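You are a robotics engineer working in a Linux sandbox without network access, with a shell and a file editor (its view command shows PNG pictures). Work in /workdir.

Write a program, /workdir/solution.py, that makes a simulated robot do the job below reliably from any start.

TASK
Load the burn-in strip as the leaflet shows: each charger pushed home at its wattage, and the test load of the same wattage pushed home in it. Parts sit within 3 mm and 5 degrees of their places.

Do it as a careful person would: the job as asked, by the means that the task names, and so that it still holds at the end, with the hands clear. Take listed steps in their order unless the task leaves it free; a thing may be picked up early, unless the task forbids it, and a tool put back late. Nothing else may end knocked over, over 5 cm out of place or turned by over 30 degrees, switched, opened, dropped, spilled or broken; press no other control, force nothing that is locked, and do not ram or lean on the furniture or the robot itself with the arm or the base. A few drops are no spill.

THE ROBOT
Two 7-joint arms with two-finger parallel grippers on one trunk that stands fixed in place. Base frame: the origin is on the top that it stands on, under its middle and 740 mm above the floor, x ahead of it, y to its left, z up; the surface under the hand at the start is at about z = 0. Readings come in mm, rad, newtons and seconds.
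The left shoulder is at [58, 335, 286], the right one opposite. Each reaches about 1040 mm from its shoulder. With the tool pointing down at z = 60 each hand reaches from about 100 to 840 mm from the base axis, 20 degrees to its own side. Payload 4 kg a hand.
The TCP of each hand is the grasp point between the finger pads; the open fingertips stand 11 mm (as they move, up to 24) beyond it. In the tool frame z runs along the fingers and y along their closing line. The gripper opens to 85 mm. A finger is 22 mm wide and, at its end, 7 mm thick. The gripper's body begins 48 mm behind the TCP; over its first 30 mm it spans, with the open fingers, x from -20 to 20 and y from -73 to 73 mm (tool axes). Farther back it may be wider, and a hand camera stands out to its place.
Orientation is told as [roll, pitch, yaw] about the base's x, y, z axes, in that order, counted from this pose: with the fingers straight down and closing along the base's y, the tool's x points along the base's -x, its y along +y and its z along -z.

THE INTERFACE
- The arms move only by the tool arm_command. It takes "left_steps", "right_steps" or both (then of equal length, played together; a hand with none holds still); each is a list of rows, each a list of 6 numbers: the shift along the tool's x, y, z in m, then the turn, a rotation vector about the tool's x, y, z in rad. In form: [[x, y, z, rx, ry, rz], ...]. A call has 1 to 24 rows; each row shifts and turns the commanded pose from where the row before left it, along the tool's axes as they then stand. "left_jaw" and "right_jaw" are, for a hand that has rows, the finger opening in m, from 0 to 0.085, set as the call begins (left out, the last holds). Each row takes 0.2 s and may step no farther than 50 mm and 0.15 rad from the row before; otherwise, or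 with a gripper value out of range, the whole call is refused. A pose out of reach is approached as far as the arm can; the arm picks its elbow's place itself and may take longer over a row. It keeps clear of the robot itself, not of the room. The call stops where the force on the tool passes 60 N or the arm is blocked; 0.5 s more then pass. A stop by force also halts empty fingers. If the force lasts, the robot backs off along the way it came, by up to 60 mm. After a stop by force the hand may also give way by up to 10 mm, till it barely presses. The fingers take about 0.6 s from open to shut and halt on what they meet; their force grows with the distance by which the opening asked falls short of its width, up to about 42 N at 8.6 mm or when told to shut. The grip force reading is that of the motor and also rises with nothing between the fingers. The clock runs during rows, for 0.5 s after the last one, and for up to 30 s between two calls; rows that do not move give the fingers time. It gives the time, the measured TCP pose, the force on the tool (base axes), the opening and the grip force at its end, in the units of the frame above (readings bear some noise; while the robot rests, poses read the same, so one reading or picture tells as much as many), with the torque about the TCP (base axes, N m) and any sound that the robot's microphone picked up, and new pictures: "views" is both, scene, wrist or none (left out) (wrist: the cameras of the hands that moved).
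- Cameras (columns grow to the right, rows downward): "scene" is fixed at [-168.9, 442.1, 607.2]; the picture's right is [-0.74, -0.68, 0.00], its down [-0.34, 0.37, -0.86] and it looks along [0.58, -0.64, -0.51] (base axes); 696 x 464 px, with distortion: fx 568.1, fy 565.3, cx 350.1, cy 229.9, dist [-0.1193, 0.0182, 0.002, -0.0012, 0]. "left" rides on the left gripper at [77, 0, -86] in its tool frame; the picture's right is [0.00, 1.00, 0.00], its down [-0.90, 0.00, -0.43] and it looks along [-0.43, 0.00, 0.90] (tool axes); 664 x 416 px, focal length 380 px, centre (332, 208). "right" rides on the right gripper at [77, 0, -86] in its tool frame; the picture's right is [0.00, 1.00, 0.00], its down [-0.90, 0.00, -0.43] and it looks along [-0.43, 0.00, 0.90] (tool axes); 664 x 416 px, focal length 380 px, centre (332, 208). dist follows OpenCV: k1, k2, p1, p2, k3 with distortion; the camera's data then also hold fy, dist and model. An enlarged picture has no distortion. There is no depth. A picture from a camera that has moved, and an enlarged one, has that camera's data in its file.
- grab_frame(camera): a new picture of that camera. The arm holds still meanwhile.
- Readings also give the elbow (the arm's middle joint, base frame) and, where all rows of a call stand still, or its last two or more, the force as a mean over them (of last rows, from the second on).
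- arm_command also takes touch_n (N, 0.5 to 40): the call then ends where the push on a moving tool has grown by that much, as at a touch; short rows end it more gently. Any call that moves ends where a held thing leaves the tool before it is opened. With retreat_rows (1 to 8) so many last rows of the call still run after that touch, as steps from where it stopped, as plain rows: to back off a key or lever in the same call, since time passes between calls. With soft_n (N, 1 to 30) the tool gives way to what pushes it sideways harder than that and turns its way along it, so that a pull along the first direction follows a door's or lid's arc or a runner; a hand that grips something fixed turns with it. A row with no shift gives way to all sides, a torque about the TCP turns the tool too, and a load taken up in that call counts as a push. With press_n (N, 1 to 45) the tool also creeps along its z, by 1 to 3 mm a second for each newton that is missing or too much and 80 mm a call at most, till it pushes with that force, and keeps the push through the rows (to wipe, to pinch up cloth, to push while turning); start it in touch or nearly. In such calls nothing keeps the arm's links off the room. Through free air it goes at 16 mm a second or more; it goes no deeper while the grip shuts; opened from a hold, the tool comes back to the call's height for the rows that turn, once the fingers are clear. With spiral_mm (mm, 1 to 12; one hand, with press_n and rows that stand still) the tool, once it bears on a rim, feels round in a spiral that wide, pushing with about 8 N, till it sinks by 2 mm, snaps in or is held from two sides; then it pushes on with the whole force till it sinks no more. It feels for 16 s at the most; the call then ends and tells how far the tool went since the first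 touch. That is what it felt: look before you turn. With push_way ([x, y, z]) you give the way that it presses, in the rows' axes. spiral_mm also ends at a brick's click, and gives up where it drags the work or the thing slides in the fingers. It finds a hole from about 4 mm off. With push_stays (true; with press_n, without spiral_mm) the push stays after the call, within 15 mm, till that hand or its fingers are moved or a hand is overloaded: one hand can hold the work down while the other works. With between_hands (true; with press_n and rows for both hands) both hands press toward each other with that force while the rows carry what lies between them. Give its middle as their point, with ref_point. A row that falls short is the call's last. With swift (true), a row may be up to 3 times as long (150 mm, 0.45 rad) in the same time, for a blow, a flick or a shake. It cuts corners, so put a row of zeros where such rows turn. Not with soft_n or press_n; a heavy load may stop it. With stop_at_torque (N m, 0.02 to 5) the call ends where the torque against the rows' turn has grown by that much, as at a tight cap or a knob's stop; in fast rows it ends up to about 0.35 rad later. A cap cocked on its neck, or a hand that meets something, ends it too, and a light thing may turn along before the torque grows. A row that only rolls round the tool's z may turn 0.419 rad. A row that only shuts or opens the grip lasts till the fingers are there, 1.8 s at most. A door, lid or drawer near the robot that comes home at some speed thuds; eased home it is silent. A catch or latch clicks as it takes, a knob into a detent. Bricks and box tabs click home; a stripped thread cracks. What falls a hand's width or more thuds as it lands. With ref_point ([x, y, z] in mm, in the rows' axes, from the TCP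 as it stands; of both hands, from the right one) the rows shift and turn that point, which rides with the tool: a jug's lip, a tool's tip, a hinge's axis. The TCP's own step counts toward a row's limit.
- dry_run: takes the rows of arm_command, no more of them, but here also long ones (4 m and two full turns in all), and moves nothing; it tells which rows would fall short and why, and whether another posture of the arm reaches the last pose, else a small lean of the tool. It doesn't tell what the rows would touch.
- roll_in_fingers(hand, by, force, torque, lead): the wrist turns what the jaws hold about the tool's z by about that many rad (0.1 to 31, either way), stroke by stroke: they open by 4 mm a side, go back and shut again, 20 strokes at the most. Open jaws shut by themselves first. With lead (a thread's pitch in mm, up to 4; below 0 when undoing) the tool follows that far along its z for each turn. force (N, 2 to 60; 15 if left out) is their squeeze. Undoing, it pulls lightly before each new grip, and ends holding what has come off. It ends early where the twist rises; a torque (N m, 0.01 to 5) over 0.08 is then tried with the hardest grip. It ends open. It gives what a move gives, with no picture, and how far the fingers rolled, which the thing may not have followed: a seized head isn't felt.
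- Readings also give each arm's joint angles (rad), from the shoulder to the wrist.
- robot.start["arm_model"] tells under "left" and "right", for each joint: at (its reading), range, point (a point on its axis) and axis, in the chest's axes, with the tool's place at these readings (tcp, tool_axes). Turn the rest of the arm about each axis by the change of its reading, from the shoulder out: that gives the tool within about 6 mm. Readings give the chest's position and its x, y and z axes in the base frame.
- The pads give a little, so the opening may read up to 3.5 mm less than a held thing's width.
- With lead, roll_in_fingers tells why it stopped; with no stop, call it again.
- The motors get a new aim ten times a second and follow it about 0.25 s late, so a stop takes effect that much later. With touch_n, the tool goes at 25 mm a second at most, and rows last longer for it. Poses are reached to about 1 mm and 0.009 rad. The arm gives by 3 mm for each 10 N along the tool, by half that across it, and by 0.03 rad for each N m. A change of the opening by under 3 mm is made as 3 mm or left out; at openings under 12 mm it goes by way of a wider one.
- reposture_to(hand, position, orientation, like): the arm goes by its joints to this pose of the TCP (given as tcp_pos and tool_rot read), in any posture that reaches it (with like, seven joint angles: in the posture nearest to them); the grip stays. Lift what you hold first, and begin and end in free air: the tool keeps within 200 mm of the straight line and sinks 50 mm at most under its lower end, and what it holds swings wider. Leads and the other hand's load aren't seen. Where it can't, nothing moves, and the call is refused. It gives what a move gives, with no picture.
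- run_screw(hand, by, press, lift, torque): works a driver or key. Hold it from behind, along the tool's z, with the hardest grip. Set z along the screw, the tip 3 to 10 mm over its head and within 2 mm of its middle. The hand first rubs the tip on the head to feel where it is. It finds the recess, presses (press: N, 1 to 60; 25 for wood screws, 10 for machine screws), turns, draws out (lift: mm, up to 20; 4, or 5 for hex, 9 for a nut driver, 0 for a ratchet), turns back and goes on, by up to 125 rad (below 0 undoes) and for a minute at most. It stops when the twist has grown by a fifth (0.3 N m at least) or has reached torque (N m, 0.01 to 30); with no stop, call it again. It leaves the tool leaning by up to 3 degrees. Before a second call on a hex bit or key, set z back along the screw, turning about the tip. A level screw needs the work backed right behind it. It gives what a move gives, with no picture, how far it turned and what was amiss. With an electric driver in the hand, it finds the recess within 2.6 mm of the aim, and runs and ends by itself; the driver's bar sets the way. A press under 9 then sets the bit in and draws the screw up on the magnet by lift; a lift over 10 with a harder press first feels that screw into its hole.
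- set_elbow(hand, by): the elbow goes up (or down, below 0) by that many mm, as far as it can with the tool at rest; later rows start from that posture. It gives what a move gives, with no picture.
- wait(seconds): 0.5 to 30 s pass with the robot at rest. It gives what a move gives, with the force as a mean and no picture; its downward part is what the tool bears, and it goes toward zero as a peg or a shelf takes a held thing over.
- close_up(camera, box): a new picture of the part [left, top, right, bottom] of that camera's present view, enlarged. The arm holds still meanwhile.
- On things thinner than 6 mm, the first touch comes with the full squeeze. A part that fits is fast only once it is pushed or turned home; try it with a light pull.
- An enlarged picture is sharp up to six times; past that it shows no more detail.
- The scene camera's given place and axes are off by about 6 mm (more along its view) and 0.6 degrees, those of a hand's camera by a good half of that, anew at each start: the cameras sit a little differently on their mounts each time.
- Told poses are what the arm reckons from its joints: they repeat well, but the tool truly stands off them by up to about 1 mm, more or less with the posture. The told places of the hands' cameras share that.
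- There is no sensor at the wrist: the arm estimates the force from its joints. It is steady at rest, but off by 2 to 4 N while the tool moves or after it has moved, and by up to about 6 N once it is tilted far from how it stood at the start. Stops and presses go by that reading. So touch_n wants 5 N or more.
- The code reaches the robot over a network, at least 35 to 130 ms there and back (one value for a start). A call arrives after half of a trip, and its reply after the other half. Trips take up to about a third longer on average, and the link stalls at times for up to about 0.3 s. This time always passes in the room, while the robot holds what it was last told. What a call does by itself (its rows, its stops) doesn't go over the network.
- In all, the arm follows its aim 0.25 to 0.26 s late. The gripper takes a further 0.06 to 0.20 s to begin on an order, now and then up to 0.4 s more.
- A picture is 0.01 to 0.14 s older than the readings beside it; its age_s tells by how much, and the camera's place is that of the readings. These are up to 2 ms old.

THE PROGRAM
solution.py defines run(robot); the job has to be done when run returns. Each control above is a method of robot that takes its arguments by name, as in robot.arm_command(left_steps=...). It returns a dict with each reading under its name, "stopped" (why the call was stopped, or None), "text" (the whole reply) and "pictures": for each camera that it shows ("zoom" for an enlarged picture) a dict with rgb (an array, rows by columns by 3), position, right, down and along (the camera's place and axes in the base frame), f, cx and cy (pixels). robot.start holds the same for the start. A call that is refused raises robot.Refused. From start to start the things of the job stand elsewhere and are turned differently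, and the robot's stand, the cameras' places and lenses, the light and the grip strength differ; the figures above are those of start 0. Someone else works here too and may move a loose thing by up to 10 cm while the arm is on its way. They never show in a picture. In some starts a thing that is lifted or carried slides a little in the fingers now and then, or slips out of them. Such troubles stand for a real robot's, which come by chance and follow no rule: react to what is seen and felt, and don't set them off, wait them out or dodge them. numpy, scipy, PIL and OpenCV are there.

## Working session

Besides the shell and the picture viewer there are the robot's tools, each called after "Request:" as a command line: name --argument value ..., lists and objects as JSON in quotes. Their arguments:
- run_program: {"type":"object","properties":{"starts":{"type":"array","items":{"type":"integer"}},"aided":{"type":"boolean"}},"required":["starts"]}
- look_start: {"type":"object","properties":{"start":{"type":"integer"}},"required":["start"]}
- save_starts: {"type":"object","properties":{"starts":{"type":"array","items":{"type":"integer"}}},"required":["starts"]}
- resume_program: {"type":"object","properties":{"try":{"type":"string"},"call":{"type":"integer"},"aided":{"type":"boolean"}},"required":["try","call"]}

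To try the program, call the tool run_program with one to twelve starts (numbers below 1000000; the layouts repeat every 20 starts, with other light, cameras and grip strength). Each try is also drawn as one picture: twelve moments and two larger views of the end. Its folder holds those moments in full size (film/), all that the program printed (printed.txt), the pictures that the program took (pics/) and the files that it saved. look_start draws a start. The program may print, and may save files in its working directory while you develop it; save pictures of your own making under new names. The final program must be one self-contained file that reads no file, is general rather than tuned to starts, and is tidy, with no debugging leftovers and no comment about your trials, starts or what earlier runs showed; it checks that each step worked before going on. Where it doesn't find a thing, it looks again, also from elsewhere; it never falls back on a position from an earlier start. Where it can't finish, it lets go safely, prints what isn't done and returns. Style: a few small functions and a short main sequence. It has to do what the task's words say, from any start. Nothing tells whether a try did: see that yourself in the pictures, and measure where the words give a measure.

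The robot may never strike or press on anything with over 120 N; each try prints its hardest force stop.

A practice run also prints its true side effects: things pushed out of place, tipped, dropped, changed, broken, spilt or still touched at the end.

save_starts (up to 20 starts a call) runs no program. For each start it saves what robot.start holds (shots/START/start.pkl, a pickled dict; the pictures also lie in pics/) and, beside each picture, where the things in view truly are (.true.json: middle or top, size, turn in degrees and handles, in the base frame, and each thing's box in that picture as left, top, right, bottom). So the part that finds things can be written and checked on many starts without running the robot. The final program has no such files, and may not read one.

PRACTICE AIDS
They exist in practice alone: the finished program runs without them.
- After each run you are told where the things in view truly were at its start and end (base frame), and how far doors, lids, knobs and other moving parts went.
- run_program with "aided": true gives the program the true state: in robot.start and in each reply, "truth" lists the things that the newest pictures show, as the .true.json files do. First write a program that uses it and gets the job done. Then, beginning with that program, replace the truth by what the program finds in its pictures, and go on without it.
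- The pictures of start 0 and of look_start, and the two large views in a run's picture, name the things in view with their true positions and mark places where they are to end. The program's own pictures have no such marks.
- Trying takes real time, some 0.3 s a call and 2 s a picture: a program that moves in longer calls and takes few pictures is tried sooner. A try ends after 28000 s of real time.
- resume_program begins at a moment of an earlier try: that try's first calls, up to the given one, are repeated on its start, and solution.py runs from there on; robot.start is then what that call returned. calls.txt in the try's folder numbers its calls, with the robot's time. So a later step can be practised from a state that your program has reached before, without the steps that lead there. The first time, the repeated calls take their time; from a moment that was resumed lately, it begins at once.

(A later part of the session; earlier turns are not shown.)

View /workdir/runs/020_start112/film.png

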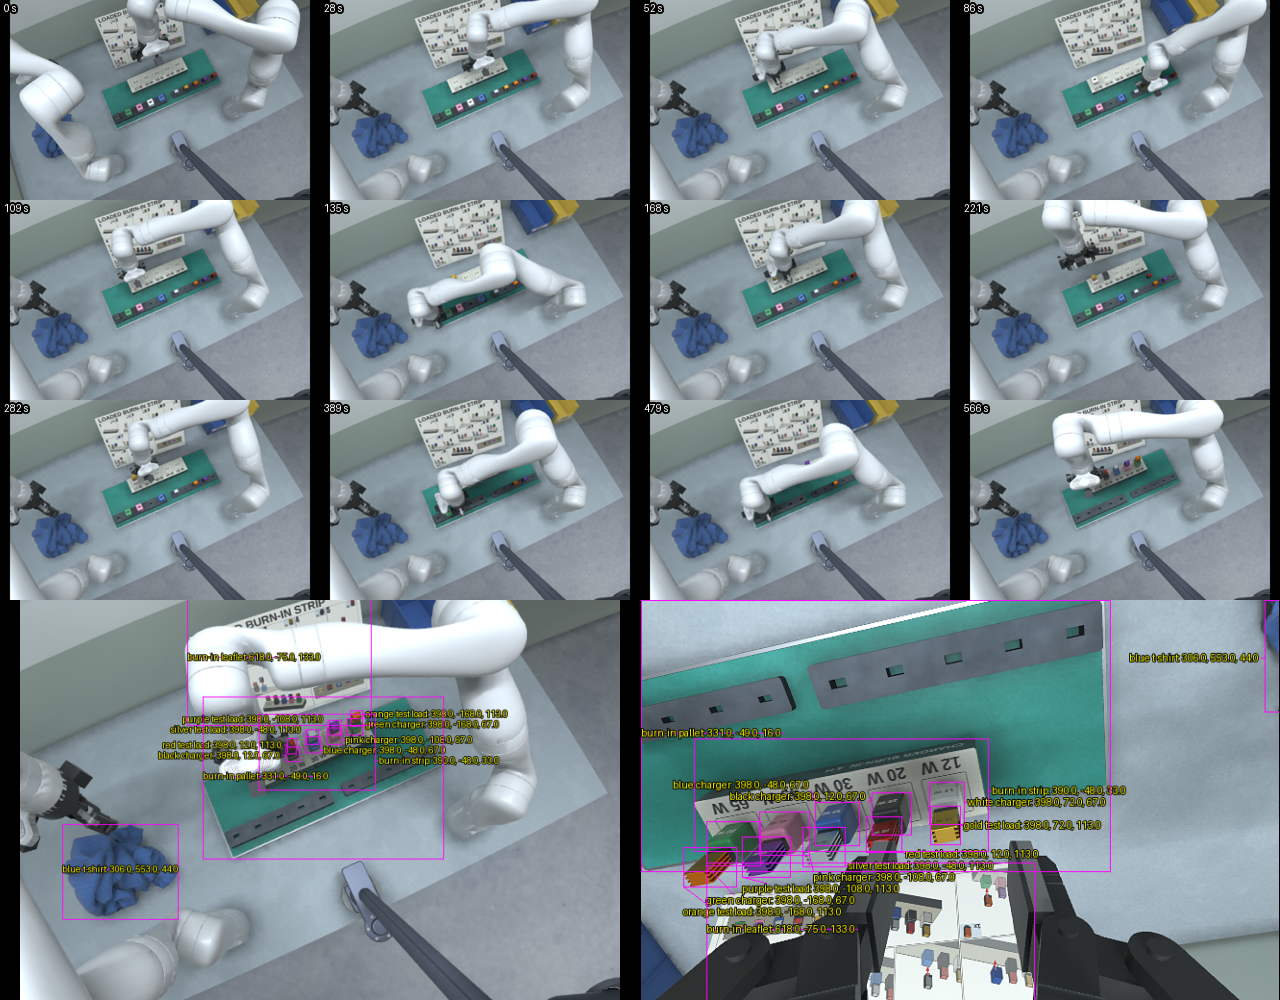

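```bash
cd /workdir && cat build.sh && ./build.sh && wc -l solution.py && grep -n -i -E "truth|open\(|pickle|imwrite|\.save|start [0-9]|debug|TODO" solution.py; sed -n 1,420p solution.py
```

```text
#!/bin/bash
cd /workdir; cat src/*.py "$@" > solution.py; python3 -m py_compile solution.py && wc -l solution.py
1199 solution.py
1199 solution.py
"""Load the burn-in strip: each charger into its outlet, then its test load into the charger.

The right hand does the job. Its camera finds things by matching the edges of box models.
Lengths are in mm and angles in rad. A pose is a 4 x 4 matrix, and a box is the matrix that
maps the cube from -1 to 1 onto it.
"""
from contextlib import suppress
from itertools import product

import cv2
import numpy as np
from numpy.linalg import inv, norm
from scipy.ndimage import gaussian_filter, median_filter
from scipy.optimize import linear_sum_assignment
from scipy.spatial.transform import Rotation

UP = np.array([0.0, 0.0, 1.0])
DOWN = np.diag([-1.0, 1.0, -1.0, 1.0])


class Trouble(Exception):
    """A step did not work."""


class DeadEnd(Trouble):
    """There is no step to try."""


# ---------------------------------------------------------------- geometry

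def pose(position=(0, 0, 0), turn=(0, 0, 0)):
    result = np.eye(4)
    result[:3, :3] = Rotation.from_rotvec(turn).as_matrix()
    result[:3, 3] = position
    return result


def yawed(angle):
    return pose(turn=angle * UP)


def raised(place, height):
    return pose(height * UP) @ place


def turned(place, pivot, turn):
    return pose(pivot, turn) @ pose(-np.asarray(pivot)) @ place


def levelled(place, height):
    return pose((*place[:2, 3], height), np.arctan2(place[1, 0], place[0, 0]) * UP)


def apply(place, points):
    return np.asarray(points) @ place[:3, :3].T + place[:3, 3]


def turn_of(place):
    return Rotation.from_matrix(place[:3, :3]).as_rotvec()


def unit(vectors):
    return vectors / np.maximum(norm(vectors, axis=-1, keepdims=True), 1e-9)


def is_near(first, second, distance, angle):
    miss = inv(first) @ second
    return norm(miss[:3, 3]) < distance and norm(turn_of(miss)) < angle


def spread(limit, step):
    return np.arange(-limit, limit + step / 2, step)


def grid(xs, ys, zs=(0,)):
    return np.array(list(product(xs, ys, zs)), float)


def box(low, high):
    result = np.diag([*np.subtract(high, low) / 2, 1])
    result[:3, 3] = np.add(high, low) / 2
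    return result


def gap(first, second):
    """The least distance between two sets of boxes, below zero where they overlap."""
    a, b = np.broadcast_arrays(first[:, None, :3], second[None, :, :3])
    sides = np.concatenate([a[..., :3], b[..., :3]], -1)
    own = unit(sides.swapaxes(-1, -2))
    crossed = np.cross(own[:, :, :3, None], own[:, :, None, 3:]).reshape(*a.shape[:2], 9, 3)
    axes = unit(np.concatenate([own, crossed + 1e-6], 2))
    apart = np.abs(axes @ (a - b)[..., 3:])[..., 0] - np.abs(axes @ sides).sum(-1)
    return apart.max(-1).min()


def first_hit(starts, ends, boxes):
    """How far along each line, from 0 to 1, it enters one of the boxes; infinite if never."""
    back = inv(boxes)
    turned = back[:, :3, :3].swapaxes(1, 2)
    origin = np.atleast_2d(starts) @ turned + back[:, None, :3, 3]
    way = (ends - starts) @ turned + 1e-9
    near, far = (-np.sign(way) - origin) / way, (np.sign(way) - origin) / way
    near, far = near.max(-1), far.min(-1)
    return np.where((near < far) & (near < 1) & (far > 0), near, np.inf).min(0, initial=np.inf)


# ---------------------------------------------------------------- models of the things

def edge_samples(low, high, radius=0.0, spacing=3.0, thin=False):
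    """Rows of (point, direction, both faces' normals, radius, thin) along a box's edges.

    A box of no height is a rectangle printed on a top face; thin marks a dark line.
    """
    corners = np.array([np.add(low, radius), np.subtract(high, radius)])
    printed = low[2] == high[2]
    axes, rows = np.eye(3), []
    for along, i, j in product(range(3), range(2), range(2)):
        a, b = (k for k in range(3) if k != along)
        if printed and (along == 2 or j):
            continue
        faces = [UP, UP] if printed else [axes[a] * (2 * i - 1), axes[b] * (2 * j - 1)]
        start, end = corners[:, along]
        count = round((end - start) / spacing)
        for share in (np.arange(count) + 0.5) / max(count, 1):
            point = np.empty(3)
            point[[along, a, b]] = start + share * (end - start), corners[i, a], corners[j, b]
            rows.append([*point, *axes[along], *faces[0], *faces[1], radius, thin])
    return rows


def solid(x, y, bottom, top, radius=0.0, spacing=3.0, at=(0, 0)):
    """The arguments of edge_samples for a box that is x by y in plan."""
    low, high = (at[0] - x / 2, at[1] - y / 2, bottom), (at[0] + x / 2, at[1] + y / 2, top)
    return low, high, radius, spacing


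class Shape:
    """A thing as solid boxes, with points along the edges that a picture shows."""

    def __init__(self, solids, marks=(), lines=()):
        self.boxes = np.array([box(low, high) for low, high, _, _ in solids])
        self.cores = np.array([box(np.add(low, 0.3 + 0.3 * r), np.subtract(high, 0.3 + 0.3 * r))
                               for low, high, r, _ in solids])
        self.middle = self.boxes[0, :3, 3]
        self.tip = np.array([0, 0, min(low[2] for low, _, _, _ in solids)])
        self.widths = [2 * self.boxes[0, 0, 0], 2 * self.boxes[0, 1, 1], solids[0][1][2] - self.tip[2]]
        self.edges = np.array([row for item in (*solids, *marks) for row in edge_samples(*item)]
                              + [row for item in lines for row in edge_samples(*item, True)])

    def seen_from(self, eye):
        """Points, directions and thinness of the edges in sight from a point in its own frame."""
        point, along, face, other = (self.edges[:, k:k + 3] for k in (0, 3, 6, 9))
        radius, thin = self.edges[:, 12:13], self.edges[:, 13] > 0
        facing = np.array([(unit(eye - point) * normal).sum(1) for normal in (face, other)])
        outward = unit(np.cross(along, eye - point))
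        point = point + radius * outward * np.sign((outward * (face + other)).sum(1))[:, None]
        seen = (facing.max(0) > 0.1) & ((radius[:, 0] == 0) | (facing.min(0) < 0))
        seen[seen] = first_hit(eye, point[seen], self.cores) > 1
        return point[seen], along[seen], thin[seen]


# The origin of a part lies under its body, where it meets its socket; the plug points down.
HEIGHT = 42
CHARGER = Shape([solid(32, 30, 0, HEIGHT, 4.0),
                 *(solid(6.35, 1.5, -16, 0, spacing=6, at=(0, y)) for y in (-6.35, 6.35))],
                [solid(5.7, 13.2, HEIGHT, HEIGHT), solid(7, 14.5, HEIGHT, HEIGHT)])
LOAD = Shape([solid(14.5, 24, 7.5, HEIGHT), solid(14.5, 24, 0, 7.5, 1.5), solid(4.5, 12, -9, 0)],
             [solid(2.7, 3.2, HEIGHT, HEIGHT, at=at) for at in product((-4.3, 0, 4.3), (-10.4, 10.4))])
OUTLETS = [(8, y) for y in (120, 60, 0, -60, -120)]
STRIP = Shape([solid(80, 320, -42, 0, spacing=np.inf)],
              [solid(77.6, 317.3, 0, 0, spacing=8),
               *(solid(8, 2.8, 0, 0, at=(x, y + side)) for x, y in OUTLETS for side in (-6.35, 6.35))],
              [solid(47.4, 49.4, 0, 0, spacing=8, at=outlet) for outlet in OUTLETS])
PALLET = Shape([solid(230, 620, -12, 0, spacing=np.inf),
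                solid(44, 290, 0, 19, spacing=15, at=(-68, 155)),
                solid(36, 274, 0, 12, spacing=15, at=(-68, -160))],
               [solid(224, 614, 0, 0, spacing=15)])
BOARD = Shape([solid(3, 420, 0, 297, spacing=12)])   # the leaflet, which leans back on its easel


def hand_boxes(opening):
    """The gripper, its cameras and the wrist as boxes in the tool's frame."""
    half, tip = opening / 2, 24 - 13 * (opening / 85) ** 3
    finger = np.array([box((-11, half, tip - 40), (11, half + 13, tip)),
                       box((-20, half, tip - 50), (20, half + 33, tip - 38)),
                       box((-20, half, tip - 66), (20, min(half + 45, 76), tip - 50))])
    wide = 62 + 0.16 * opening
    return np.array([*finger, *np.diag([1, -1, 1, 1]) @ finger,
                     box((-20, -wide, -90), (20, wide, -42)),
                     box((-39, -39, -150), (39, 39, -76)),
                     box((-56, -16, -128), (0, 16, -77)),
                     box((0, -16, -128), (102, 16, -72)),
                     box((0, -48, -172), (78, 48, -133)),
                     box((-46, -46, -360), (46, 46, -150))])


# ---------------------------------------------------------------- matching models to pictures

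DIRECTIONS = 8
FAINT_EDGE = 0.02   # the share by which brightness changes per pixel where an edge counts half
CHANCE = 0.4        # how well an outline fits in a wrong place


class View:
    """A picture with its camera's pose and the boxes that may hide things in it."""

    def __init__(self, picture, mount, hiders):
        told = np.eye(4)
        told[:3] = np.array([picture[k] for k in ("right", "down", "along", "position")]).T
        told[:3, :3] = Rotation.from_matrix(told[:3, :3]).as_matrix()
        self.camera = told @ mount
        self.focal = picture["f"]
        self.centre = np.array([picture["cx"], picture["cy"]]) - 0.5
        self.image = cv2.GaussianBlur(picture["rgb"].astype(np.float32) + 25, (0, 0), 0.8)
        self.size = np.array(self.image.shape[1::-1])
        self.hiders = hiders

    def pixels(self, points):
        local = apply(inv(self.camera), points)
        return self.focal * local[..., :2] / np.maximum(local[..., 2:], 1) + self.centre

    def shows(self, points):
        pixels = self.pixels(points)
        inside = ((pixels > 3) & (pixels < self.size - 4)).all(1)
        return inside & (first_hit(self.camera[:3, 3], points, self.hiders) > 1)

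    def colours(self, points):
        column, row = np.clip(self.pixels(points).round().astype(int), 0, self.size - 1).T
        return self.image[row, column]

    def outline(self, shape, place):
        """Points on a shape's visible edges, the edges' normals in the picture, and thinness."""
        points, along, thin = shape.seen_from(apply(inv(place), self.camera[:3, 3]))
        ahead, points = apply(place, points + along), apply(place, points)
        normals = unit(self.pixels(ahead) - self.pixels(points))[:, ::-1] * [1, -1]
        return points, normals, thin

    def edge_maps(self, slack):
        """For each direction, how clear an edge lies within slack pixels of each pixel."""
        dx, dy = (cv2.Sobel(np.log(self.image), -1, *order, scale=1 / 8) for order in ((1, 0), (0, 1)))
        xx, xy, yy = (cv2.GaussianBlur(p.sum(2), (0, 0), 1.5) for p in (dx * dx, dx * dy, dy * dy))
        width = 2 * round(slack / 2) + 1
        maps = []
        for angle in np.arange(DIRECTIONS) * 2 * np.pi / DIRECTIONS:
            across = (xx - yy) * float(np.cos(angle)) + 2 * xy * float(np.sin(angle))
            clear = np.maximum(across / (xx + yy + FAINT_EDGE ** 2), 0) ** 2
            maps.append(cv2.blur(cv2.dilate(clear, np.ones((width, width))), (width, width)))
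        return np.array(maps)

    def nearest_edges(self, points, normals, thin, slack):
        """The distance in pixels along each normal to the likeliest edge, and its clearness."""
        steps = spread(int(2.5 * slack) + 4, 1)
        spots = (self.pixels(points)[:, None, None] + steps[:, None, None] * normals[:, None, None]
                 + spread(3, 1.5)[:, None] * (normals[:, ::-1] * [1, -1])[:, None, None])
        profile = cv2.remap(self.image, spots.reshape(len(points), -1, 2).astype(np.float32), None,
                            cv2.INTER_LINEAR, borderMode=cv2.BORDER_REPLICATE)
        profile = profile.reshape(*spots.shape[:3], 3).mean(2)
        slope = norm(profile[:, 3:-1] - profile[:, 1:-3], axis=2) / 2
        dip = (profile[:, 4:] + profile[:, :-4] - 2 * profile[:, 2:-2]).mean(2) / 2
        response = np.where(thin[:, None], np.maximum(dip, 0), slope)
        before, here, after = response[:, :-2], response[:, 1:-1], response[:, 2:]
        offset = steps[3:-3] + np.clip((after - before) / (4 * here - 2 * before - 2 * after + 1e-9), -1, 1)
        faint = FAINT_EDGE * profile[:, 3:-3].mean(2)
        clear = ((here >= before) & (here > after)) * here ** 2 / (here ** 2 + faint ** 2)
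        best = np.arange(len(points)), (clear * np.exp(-0.5 * (offset / slack) ** 2)).argmax(1)
        return offset[best], clear[best]


def edge_errors(shape, place, view, slack):
    """Per edge point: its miss in mm, its clearness, and how moving shape or camera mends it."""
    points, normals, thin = view.outline(shape, place)
    shown = view.shows(points)
    if not shown.any():
        return np.zeros((0, 15))
    points, normals, thin = points[shown], normals[shown], thin[shown]
    local = apply(inv(view.camera), points)
    scale = local[:, 2] / view.focal
    offset, clear = view.nearest_edges(points, normals, thin, max(1.2, slack / scale.mean()))
    across = np.c_[normals, -(normals * local[:, :2]).sum(1) / local[:, 2]]
    way = across @ view.camera[:3, :3].T
    lever = points - apply(place, shape.middle)
    return np.c_[offset * scale, clear, scale, way, np.cross(lever, way), -across, -np.cross(local, across)]


def refine(shape, place, views, freedom, slack, axes=np.eye(3), mount_freedom=(1e-6,) * 6):
    """Draw a shape onto the edges near it; returns how well it fits (0 to 1) and its pose.

    freedom holds the likely shifts and turns along the axes. With mount_freedom the views'
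    cameras are corrected too.
    """
    basis = np.diag([*freedom, *mount_freedom])
    basis[:6] = np.kron(np.eye(2), axes) @ basis[:6]
    total = np.zeros(12)
    for width in np.geomspace(slack, 0.2, 8):
        rows = np.concatenate([edge_errors(shape, place, view, width) for view in views])
        if len(rows) < 12:
            return 0.0, place
        miss, clear, scale, effect = rows[:, 0], rows[:, 1], rows[:, 2], rows[:, 3:] @ basis
        noise = np.maximum(width, 0.7 * scale)
        step = np.zeros(12)
        for _ in range(4):
            weight = clear / (noise ** 2 + (miss - effect @ step) ** 2)
            step = np.linalg.solve(effect.T * weight @ effect + np.eye(12), effect.T * weight @ miss - total)
        total += step
        shift, turn, *mount = (basis @ step).reshape(4, 3)
        place = pose(shift) @ turned(place, apply(place, shape.middle), turn)
        for view in views:
            view.camera = view.camera @ pose(*mount)
    return np.mean(clear * np.exp(-0.5 * (miss / np.maximum(0.4, scale)) ** 2)), place


def scan(shape, guess, shifts, views, maps):
    """How much of a shape's outline lies on edges at each of the shifts from a guess."""
    total = np.zeros(len(shifts))
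    for view, edges in zip(views, maps):
        points, normals, _ = view.outline(shape, pose(shifts[len(shifts) // 2]) @ guess)
        angle = np.arctan2(normals[:, 1], normals[:, 0])
        direction = np.rint(angle * DIRECTIONS / np.pi).astype(int) % DIRECTIONS
        local = apply(inv(view.camera), points).astype(np.float32)
        moves = ((shifts - shifts[len(shifts) // 2]) @ view.camera[:3, :3]).astype(np.float32)
        zoom = view.focal / np.maximum(local[:, 2] + moves[:, 2:], 1)
        column, row = (np.clip((local[:, k] + moves[:, k, None]) * zoom + float(view.centre[k] + 0.5),
                               0, view.size[k] - 1).astype(np.int32) for k in range(2))
        total += edges[direction, row, column].sum(1) - CHANCE * len(points)
    return total


def match(shape, guesses, views, freedom, slack, axes=np.eye(3), keep=4, prior=lambda place: 1):
    """The best fit and pose of a shape, from guesses that are (pose, shifts slack apart)."""
    middle = apply(guesses[0][0], shape.middle) + guesses[0][1].mean(0)
    maps = [view.edge_maps(slack * view.focal / norm(middle - view.camera[:3, 3])) for view in views]
    found, fits = [], []
    for guess, shifts in guesses:
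        scores = scan(shape, guess, shifts, views, maps)
        found.append((scores.max(), pose(shifts[scores.argmax()]) @ guess))
    for _, place in sorted(found, key=lambda item: -item[0])[:keep]:
        score, place = refine(shape, place, views, freedom, slack, axes)
        score *= prior(place)
        size = sum(view.shows(view.outline(shape, place)[0]).sum() for view in views)
        fits.append((score * size / (size + 12), score, place))
    return max(fits, key=lambda item: item[0])[1:]

# ---------------------------------------------------------------- moving a hand

SHOULDER = np.array([58, -335, 286])
WRIST = np.array([0, 0, -309])
MID_YAW = -2.6   # the tool's yaw at which the last joint is about in the middle of its range
UPRIGHT = pose((365, -335, 332), MID_YAW * UP) @ DOWN   # the tool's pose with the upper arm upright


def stance_of(place, yaw_near=MID_YAW):
    """A tool pose as x, y, z, lean about x and y, and yaw; paths run straight in these."""
    lean = unit(np.cross(place[:3, 2], UP)) * np.arccos(np.clip(-place[2, 2], -1, 1))
    level = pose(turn=-lean) @ place @ DOWN
    yaw = np.arctan2(level[1, 0], level[0, 0])
    return np.r_[place[:3, 3], lean[:2], yaw_near + (yaw - yaw_near + np.pi) % (2 * np.pi) - np.pi]


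def place_of(stance):
    return pose(stance[:3], (*stance[3:5], 0)) @ yawed(stance[5]) @ DOWN


def subdivide(stances, step, turn=0.14):
    result = [stances[0]]
    for start, end in zip(stances, stances[1:]):
        change = end - start
        count = int(max(norm(change[:3]) / step, (norm(change[3:5]) + abs(change[5])) / turn) + 0.999)
        result += [start + change * (k + 1) / count for k in range(count)]
    return np.array(result)


def rows_along(stances):
    places = [place_of(stance) for stance in stances]
    steps = [inv(a) @ b for a, b in zip(places, places[1:])]
    return [np.r_[step[:3, 3] / 1000, turn_of(step)].tolist() for step in steps]


def in_reach(place):
    return 255 < norm(apply(place, WRIST) - SHOULDER) < 715


class Hand:
    """One arm with its gripper and camera. Every move starts from the measured pose."""

    def __init__(self, robot, side):
        self.robot, self.side = robot, side
        self.mount = np.eye(4)
        self.held_width = None
        self.snapped = False
        self.read(robot.start)
        self.whole_view = View(robot.start["pictures"][side], self.mount, None)
        self.on_tool = inv(self.place) @ self.whole_view.camera

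    def read(self, reply):
        own = {key[len(self.side) + 1:]: value for key, value in reply.items() if key.startswith(self.side)}
        self.place = pose(own["tcp_pos"], Rotation.from_euler("xyz", own["tool_rot"]).as_rotvec()) @ DOWN
        self.joints = own["joint angles"]
        self.stance = stance_of(self.place, MID_YAW + self.joints[6])
        self.opening, self.push, self.elbow = own["opening"], own["ft_force"][2], own["elbow"][2]
        self.snapped |= "snap" in reply["text"]

    @property
    def camera(self):
        return self.place @ self.on_tool @ self.mount

    def command(self, rows, jaw=None, **options):
        """Play rows; returns whether they ended at a touch."""
        if jaw is not None:
            options[self.side + "_jaw"] = jaw / 1000
        try:
            reply = self.robot.arm_command(**{self.side + "_steps": rows}, **options)
        except self.robot.Refused as refusal:
            raise Trouble(refusal) from refusal
        self.read(reply)
        stopped = reply["stopped"] or ""
        if self.held_width and (self.opening < self.held_width - 5 or "left the tool" in stopped):
            self.held_width = None
            raise Trouble("it slipped out of the fingers")
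        if stopped and "touch_n" not in options:
            raise Trouble(stopped)
```

```bash
cd /workdir && sed -n 420,820p solution.py
```

```text
            raise Trouble(stopped)
        return bool(stopped)

    def raise_elbow(self):
        with suppress(self.robot.Refused):
            self.read(self.robot.set_elbow(hand=self.side, by=300))

    def centre_shoulder(self):
        """Keep the tool's pose, with the shoulder's joints as near to their middles as may be."""
        angles = Rotation.from_matrix((self.place @ DOWN)[:3, :3]).as_euler("xyz")
        with suppress(self.robot.Refused):
            self.read(self.robot.reposture_to(hand=self.side, position=self.place[:3, 3].tolist(),
                                              orientation=angles.tolist(), like=[0, 0, 0, *self.joints[3:]]))

    def follow(self, stances, step=30, **options):
        rows = rows_along(subdivide([self.stance, *stances], step)) + [[0.0] * 6]
        return any(self.command(rows[k:k + 24], **options) for k in range(0, len(rows), 24))

    def move(self, place, step=30, **options):
        """Go straight to a pose nearby; returns whether a touch ended the move."""
        return self.follow([stance_of(place, self.stance[5])], step, **options)

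    def rise(self, height, step=15, **options):
        return self.move(raised(self.place, height), step, **options)

    def set_jaw(self, opening):
        self.held_width = None
        self.command([[0.0] * 6] * 2, jaw=opening)

    def can_visit(self, places):
        if not all(in_reach(place) for place in places):
            return False
        rows = rows_along(subdivide([self.stance, *map(stance_of, places)], 1000, 1.5))
        return "fall short" not in self.robot.dry_run(**{self.side + "_steps": rows[:24]})["text"]

    def look(self, things=(), target=None, span=80):
        """A picture in which the things may hide others; round a target, one span mm high."""
        if target is None:
            picture = self.robot.grab_frame(camera=self.side)["pictures"][self.side]
        else:
            whole = self.whole_view
            seen = apply(inv(self.camera), target)
            half = whole.size / 2 * min(1, span * whole.focal / seen[2] / whole.size[1])
            centre = np.clip(whole.pixels(apply(whole.camera, seen)), half, whole.size - half)
            corners = np.r_[centre - half, centre + half].tolist()
            picture = self.robot.close_up(camera=self.side, box=corners)["pictures"]["zoom"]
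        fingers = self.place @ hand_boxes(self.opening - 2)[:6]
        hiders = np.concatenate([fingers, *(place @ shape.cores for shape, place in things)])
        return View(picture, self.mount, hiders)


# ---------------------------------------------------------------- what stands on the bench

# The leaflet's steps, from the 12 W outlet to the 65 W one: the charger's and the load's colours.
LEAFLET = [
    (12, "white", (235, 235, 235), "gold", (215, 185, 75)),
    (20, "black", (60, 62, 66), "red", (180, 55, 50)),
    (30, "blue", (85, 125, 215), "silver", (205, 212, 220)),
    (45, "pink", (240, 150, 190), "purple", (125, 75, 180)),
    (65, "green", (70, 175, 105), "orange", (230, 135, 35)),
]
POCKETS = {CHARGER: [(-68, 35 + 60 * k, 19) for k in range(5)],
           LOAD: [(-68, -48 - 56 * k, 12) for k in range(5)]}
LANE = -15   # x on the pallet of the free lane between the racks and the strip
SURROUNDINGS = np.array([box((-700, -1200, -60), (700, 1200, -12)),
                         box((165, -1200, -12), (700, -330, 130)),
                         box((-200, 470, -12), (700, 1200, 150))])
EASEL = box((-2, -210, 0), (150, 210, 298))[None]
CLEARANCE = 25
MARGIN = 12

PALLET_TOP, STRIP_TOP = 12, 54
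RESTING = (5, 5, 0.1, 0.001, 0.001, 0.05)
LOOSE = (5, 5, 5, 0.15, 0.15, 0.15)


class Part:
    def __init__(self, name, colour, shape, socket, host=None):
        self.name, self.colour, self.shape, self.host = name, colour, shape, host
        self.socket = socket      # its pose in the strip's frame once it is home
        self.plug = -shape.tip[2]
        self.place = self.pocket = np.eye(4)
        self.tint = None          # how it looks in this light
        self.lost = True
        self.pushed = False
        self.bad_grips = []       # the tool's poses at which the fingers could not take it

    @property
    def middle(self):
        return apply(self.place, self.shape.middle)


class Bench:
    """What the robot knows of the bench, and the hand that works on it."""

    def __init__(self, hand):
        self.hand = hand
        self.pallet = self.strip = self.board = self.white = None
        self.overviews = []
        self.parts = []
        for (watts, charger, charger_colour, load, load_colour), outlet in zip(LEAFLET, OUTLETS):
            host = Part(f"{watts} W {charger} charger", charger_colour, CHARGER, pose((*outlet, 0)))
            guest = Part(f"{watts} W {load} test load", load_colour, LOAD, pose((*outlet, HEIGHT)), host)
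            self.parts += [host, guest]

    def things(self, without=None, fixtures=True):
        """The shapes and poses of what is known to stand on the bench."""
        found = [(part.shape, part.place) for part in self.parts if part is not without and not part.lost]
        return found + fixtures * [(PALLET, self.pallet), (STRIP, self.strip)]

    def obstacles(self, without=None):
        return np.concatenate([self.pallet @ SURROUNDINGS, self.board @ EASEL,
                               *(place @ shape.boxes for shape, place in self.things(without))])

    def admits(self, place):
        """Whether a pose of the tool is within reach and keeps the forearm in front of the easel."""
        return in_reach(place) and apply(inv(self.board) @ place, WRIST)[0] < -60

    def offset(self, part):
        """How far a part is from home: sideways, upward, and its worst angle in degrees."""
        relative = inv(self.strip @ part.socket) @ part.place
        angle = min(norm(turn_of(yawed(flip) @ relative)) for flip in (0, np.pi))
        return norm(relative[:2, 3]), relative[2, 3], np.degrees(angle)

    def is_entered(self, part):
        aside, above, angle = self.offset(part)
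        return aside < 15 and above < part.plug - 3 and angle < 15

    def is_home(self, part):
        if part.lost or not part.pushed:
            return False
        aside, above, angle = self.offset(part)
        return aside < 6 and above < 2.5 and angle < 5

    def move_strip(self, place, carried=None):
        """Note the strip's pose; the parts in it go with it."""
        for part in self.parts:
            if part is not carried and self.is_entered(part):
                part.place = place @ inv(self.strip) @ part.place
        self.strip = place

    def move_pallet(self, place):
        """Note the pallet's pose; all that stands on it goes with it."""
        move = place @ inv(self.pallet)
        for part in self.parts:
            part.place, part.pocket = move @ part.place, move @ part.pocket
        self.pallet, self.strip = place, move @ self.strip


def travel(bench, goal, part=None, held=None, exact=True):
    """Take the hand to a pose, no higher than it takes to pass over things.

    held is the pose in the tool's frame of a part in the fingers, which goes by the lane.
    """
    hand, obstacles = bench.hand, bench.obstacles(part)
    moving = hand_boxes(hand.opening)
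    start, end = hand.stance.copy(), stance_of(goal)
    corners = [start[:3], end[:3]]
    if part is not None:
        moving = np.concatenate([moving, held @ part.shape.boxes])
        corners[1:1] = [apply(bench.pallet, (LANE, apply(inv(bench.pallet), c)[1], 0)) for c in corners]
    along = np.r_[0, np.cumsum(norm(np.diff(np.array(corners)[:, :2], axis=0), axis=1) + 1e-6)]
    floor = min(start[2], end[2])
    path = subdivide([np.r_[corner[:2], floor, (start + (end - start) * share)[3:]]
                      for corner, share in zip(corners, along / along[-1])], 30)
    sag = 0 if part is None else CLEARANCE - MARGIN
    for stance in path:
        while stance[2] < 400 and not (
                gap(raised(place_of(stance), -sag) @ moving, obstacles) > MARGIN - 1
                and norm(apply(place_of(stance), WRIST) - SHOULDER) > 250):
            stance[2] += 6
    heights = np.r_[start[2] if part is None else floor, path[:, 2], end[2] if part is None else floor]
    path[:, 2] = np.max([heights[:-2], heights[1:-1], heights[2:]], axis=0)
    hand.follow([*path, end])
    if hand.elbow < 400:
        hand.raise_elbow()
    if not is_near(hand.place, goal, 2, 0.01):
        hand.follow([end])
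    if exact and not is_near(hand.place, goal, 5, 0.05):
        raise Trouble("the arm did not reach its pose")


def tool_above(frame, position, yaw):
    return frame @ pose(position) @ yawed(yaw) @ DOWN


def park(hand):
    """Take the idle hand up and to its own side, unwinding its wrist."""
    hand.follow([np.r_[330, 400, 380, 0, 0, hand.stance[5] + np.sign(hand.joints[6])]], 45)


def untwist(bench):
    """Turn the upper arm back, while it stands upright, if it has swung round and cramps the reach."""
    hand = bench.hand
    if abs(hand.joints[0]) > 1.5 or hand.joints[1] < 0:
        travel(bench, UPRIGHT)
        hand.raise_elbow()
        hand.centre_shoulder()


def first_sight(hand):
    """The strip's rough pose, from high over the bench."""
    guesses = [(pose((370, -150, STRIP_TOP), angle * UP), grid(spread(140, 4), spread(240, 4)))
               for angle in spread(0.36, 0.03)]
    for x, y in ((300, -150), (260, -280), (260, -20), (400, -150)):
        hand.follow([np.array([x, y, 330, 0, 0, -0.2])], 45)
        score, place = match(STRIP, guesses, [hand.look()], RESTING, 4)
        if score > 0.5:
            return place
    raise Trouble("the strip is not to be seen")


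def overview_poses(bench):
    return [tool_above(bench.pallet, (x, y, 320), yaw)
            for x, y, yaw in ((-20, 150, -0.2), (-20, -150, -0.2), (60, -150, -np.pi), (60, 150, -np.pi))]


def take_views(bench, places, carried=None, held=None):
    views = []
    for place in places:
        travel(bench, place, carried, held, exact=False)
        views.append(bench.hand.look(bench.things(carried, fixtures=False)))
    return views


def calibrate(bench, views):
    """Work out how the camera sits on the hand, so that the strip is at one place in all views."""
    guess = [(levelled(bench.strip, STRIP_TOP), grid(spread(18, 1.5), spread(18, 1.5), spread(9, 3)))]
    seen = [match(STRIP, guess, [view], (5, 5, 5, 0.003, 0.003, 0.05), 1.5)[1][:3, 3] for view in views]
    effects = np.concatenate([np.c_[np.eye(3, 2), -view.camera[:3, :3]] for view in views])
    x, y, *shift = np.linalg.lstsq(effects, (seen - STRIP_TOP * UP).ravel(), rcond=None)[0]
    before = views[0].camera
    for view in views:
        view.camera = view.camera @ pose(shift)
    strip = levelled(bench.strip, STRIP_TOP)
    strip[:2, 3] = x, y
    score, bench.strip = refine(STRIP, strip, views, RESTING, 3, mount_freedom=(4, 4, 4, 0.01, 0.01, 0.01))
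    bench.hand.mount = bench.hand.mount @ inv(before) @ views[0].camera
    return score


def search(shape, guess, views):
    """The best fit and pose of something flat on the bench, within a hand's width of a guess."""
    shifts = grid(spread(120, 4), spread(120, 4))
    guesses = [(guess @ yawed(angle), shifts) for angle in spread(0.6, 0.02)]
    return match(shape, guesses, views, RESTING, 4, keep=8)


def board_behind(pallet, distance, yaw):
    return pallet @ pose((distance, 0, -PALLET_TOP), yaw * UP) @ pose(turn=(0, 0.47, 0))


def survey(bench):
    """Find the strip, the pallet and the leaflet's board, and calibrate the camera."""
    bench.strip = first_sight(bench.hand)
    bench.pallet = levelled(bench.strip @ pose((-58, 0, 0)), PALLET_TOP)
    bench.board = board_behind(bench.pallet, 140, 0)
    bench.overviews = take_views(bench, overview_poses(bench))
    near = take_views(bench, [tool_above(bench.strip, (0, 0, 110), yaw) for yaw in (-np.pi, -np.pi / 2, 0)])
    score = calibrate(bench, bench.overviews + near)
    other_score, pallet = search(PALLET, bench.pallet, bench.overviews)
    bench.pallet = levelled(pallet, PALLET_TOP)
    if min(score, other_score) < 0.4:
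        raise Trouble("the pictures of the strip and the pallet do not agree")
    guesses = [(board_behind(bench.pallet, 175, angle), grid(spread(45, 3), spread(150, 3)))
               for angle in spread(0.2, 0.02)]
    score, board = match(BOARD, guesses, bench.overviews[:2], RESTING, 3)
    if score > 0.5:
        bench.board = board


def colour_at(views, points):
    """The colour of some points, from the half of their sightings that has the least gloss."""
    samples = np.concatenate([view.colours(points)[view.shows(points)] for view in views])
    if not len(samples):
        raise Trouble("a rack is out of sight")
    return np.median(samples[samples.sum(1) <= np.median(samples.sum(1))], 0)


def tint(colours):
    """Colours, as shares of white, by hue and brightness: hues lie on a circle, greys in its middle."""
    brightness = colours.max(-1, keepdims=True)
    hue = colours @ np.array([[1, 0], [-0.5, 0.866], [-0.5, -0.866]]) / brightness
    hue /= np.maximum(norm(hue, axis=-1, keepdims=True), 0.22)
    return np.concatenate([hue, 0.6 * np.log(brightness)], -1)


def identify(bench):
    """Tell by colour which part stands in which pocket of its rack."""
    bench.white = colour_at(bench.overviews, apply(bench.strip, grid([-7, 23], spread(120, 60))))
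    for shape, pockets in POCKETS.items():
        top = grid([-9, 9] if shape is CHARGER else [-4, 4], [-5, 0, 5], [HEIGHT])
        places = [bench.pallet @ pose(pocket) for pocket in pockets]
        parts = [part for part in bench.parts if part.shape is shape]
        seen = tint(np.array([colour_at(bench.overviews, apply(place, top)) for place in places]) / bench.white)
        known = tint(np.array([part.colour for part in parts]) / 220 + 0.1)
        _, chosen = linear_sum_assignment(norm(known[:, None] - seen, axis=2) ** 2)
        for part, index in zip(parts, chosen):
            part.place = part.pocket = places[index]
            part.tint, part.lost = seen[index], False


def track_strip(bench, carried=None):
    """Measure the strip from where the hand is; returns whether it is still about there."""
    view = bench.hand.look(bench.things(fixtures=False))
    score, place = refine(STRIP, levelled(bench.strip, STRIP_TOP), [view], (2, 2, 1, 0.001, 0.001, 0.01), 1.8)
    if score > 0.5:
        bench.move_strip(place, carried)
    return bool(score > 0.5)


def locate_fixtures(bench, views, carried=None):
    """Search overviews for the pallet and the strip, which may have been moved."""
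    score, place = search(PALLET, bench.pallet, views)
    if score > 0.4:
        bench.move_pallet(levelled(place, PALLET_TOP))
    score, place = search(STRIP, levelled(bench.strip, STRIP_TOP), views)
    if score > 0.35:
        bench.move_strip(place, carried)


def sight(bench, part, heights=(0,), lift=0.3):
    """Measure a part anew that should be about where it was; raises if it is not there."""
    view = bench.hand.look(bench.things(part), part.middle)
    shifts = grid(spread(6, 1), spread(6, 1), heights)
    guesses = [(turned(part.place, part.middle, angle * UP), shifts) for angle in spread(0.12, 0.06)]
    score, place = match(part.shape, guesses, [view], (2, 2, lift, 0.01, 0.01, 0.1), 1)
    if score < 0.55:
        raise Trouble("it is not where it was")
    part.place = place


# ---------------------------------------------------------------- finding a part that has gone astray

ATTITUDES = [yawed(yaw) @ pose(turn=(tilt, 0, 0)) @ yawed(roll)
             for tilt in np.radians(np.arange(0, 181, 22.5))
             for yaw in np.radians(np.arange(0, 360, 20 if 0 < tilt < np.pi else 360))
             for roll in np.radians(np.arange(0, 180, 30 if 0 < tilt < np.pi else 15))]


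def suspects(bench, part, views, leeway):
    """The spots, likeliest first, where something of about the part's colour has turned up."""
    axes = spread(280, 5), spread(480, 5), np.arange(0, 132, 12)
    points, size = apply(bench.pallet, grid(*axes)), [len(axis) for axis in axes]
    in_pocket = norm(points - apply(part.pocket, part.shape.middle), axis=1) < 25
    others = np.array([place @ other.shape.boxes[0] @ np.diag([1.3, 1.3, 1.2, 1])
                       for other in bench.parts if other is not part for place in (other.pocket, other.place)])
    evidence = np.zeros(len(points))
    for before, now in zip(bench.overviews, views):
        eye, colours = now.camera[:3, 3], now.colours(points)
        change = np.log(colours / before.colours(points))
        shade = median_filter(change.mean(1).reshape(size), (15, 15, 1)).reshape(-1, 1)
        changed = np.minimum(norm(change - shade, axis=1) / 0.3 + in_pocket, 1) ** 2
        new = changed * np.exp(-(norm(tint(colours / bench.white) - part.tint, axis=1) / leeway) ** 2)
        some = new > 0.1
        beyond = 2 * points[some] - eye
        unexplained = np.where(first_hit(eye, beyond, others) < 1, 0.2, 1)
        evidence[some] += new[some] * unexplained * now.shows(beyond) * before.shows(beyond)
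    evidence = gaussian_filter(evidence.reshape(size), (1.5, 1.5, 0.6)).ravel()
    evidence *= 0.25 + 1 / (1 + (norm((points - part.middle)[:, :2], axis=1) / 80) ** 2)
    best = evidence.argsort()[-20000:]
    points, evidence = points[best], evidence[best]
    drop = first_hit(points, points - 45 * UP, bench.obstacles(part))
    evidence *= np.where((drop > 0) & (drop < 1), 1, 0.3)
    for _ in range(7):
        spot = points[evidence.argmax()]
        evidence[norm((points - spot) * [1, 1, 0.5], axis=1) < 35] = 0
        yield spot


def views_round(bench, part, spot):
    """Close views of a spot from several sides, each from as near as the arm can come."""
    hand, obstacles = bench.hand, bench.obstacles(part)
    stations = []
    for eighth in range(-7, 1):
        for distance in (0, 60, 120, 180):
            place = pose((*spot[:2], 170), eighth * np.pi / 4 * UP) @ DOWN @ pose((distance, 0, 0))
            if gap(place @ hand_boxes(85), obstacles) > MARGIN and hand.can_visit([place]):
                stations.append(place)
                break
    views = []
    for place in stations[::1 + (len(stations) > 4)]:
        travel(bench, place, exact=False)
        views.append(hand.look(bench.things(part), spot, 130))
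    return views


def examine(bench, part, spot, views):
    """The best fit and pose of the part near a spot, however it stands, lies or leans."""
    shape, obstacles = part.shape, bench.obstacles(part)

    def at_rest(place):
        outside = shape.cores[:1] if place[2, 2] > 0.7 else shape.cores   # an upright plug may be in a hole
        return gap(place @ outside, obstacles) > -5 and gap(place @ shape.boxes, obstacles) < 7

    around = grid(*3 * [spread(32, 4)])
    centres = spot - 4 * UP + around[norm(around, axis=1) < 35]
    guesses = [(attitude @ pose(-shape.middle), centres) for attitude in ATTITUDES]
    _, place = match(shape, guesses, views, LOOSE, 4, keep=40, prior=at_rest)
    middle = pose(HEIGHT / 2 * UP)
    twins = [place @ middle @ pose(turn=(flip, 0, 0)) @ yawed(roll) @ inv(middle)
```

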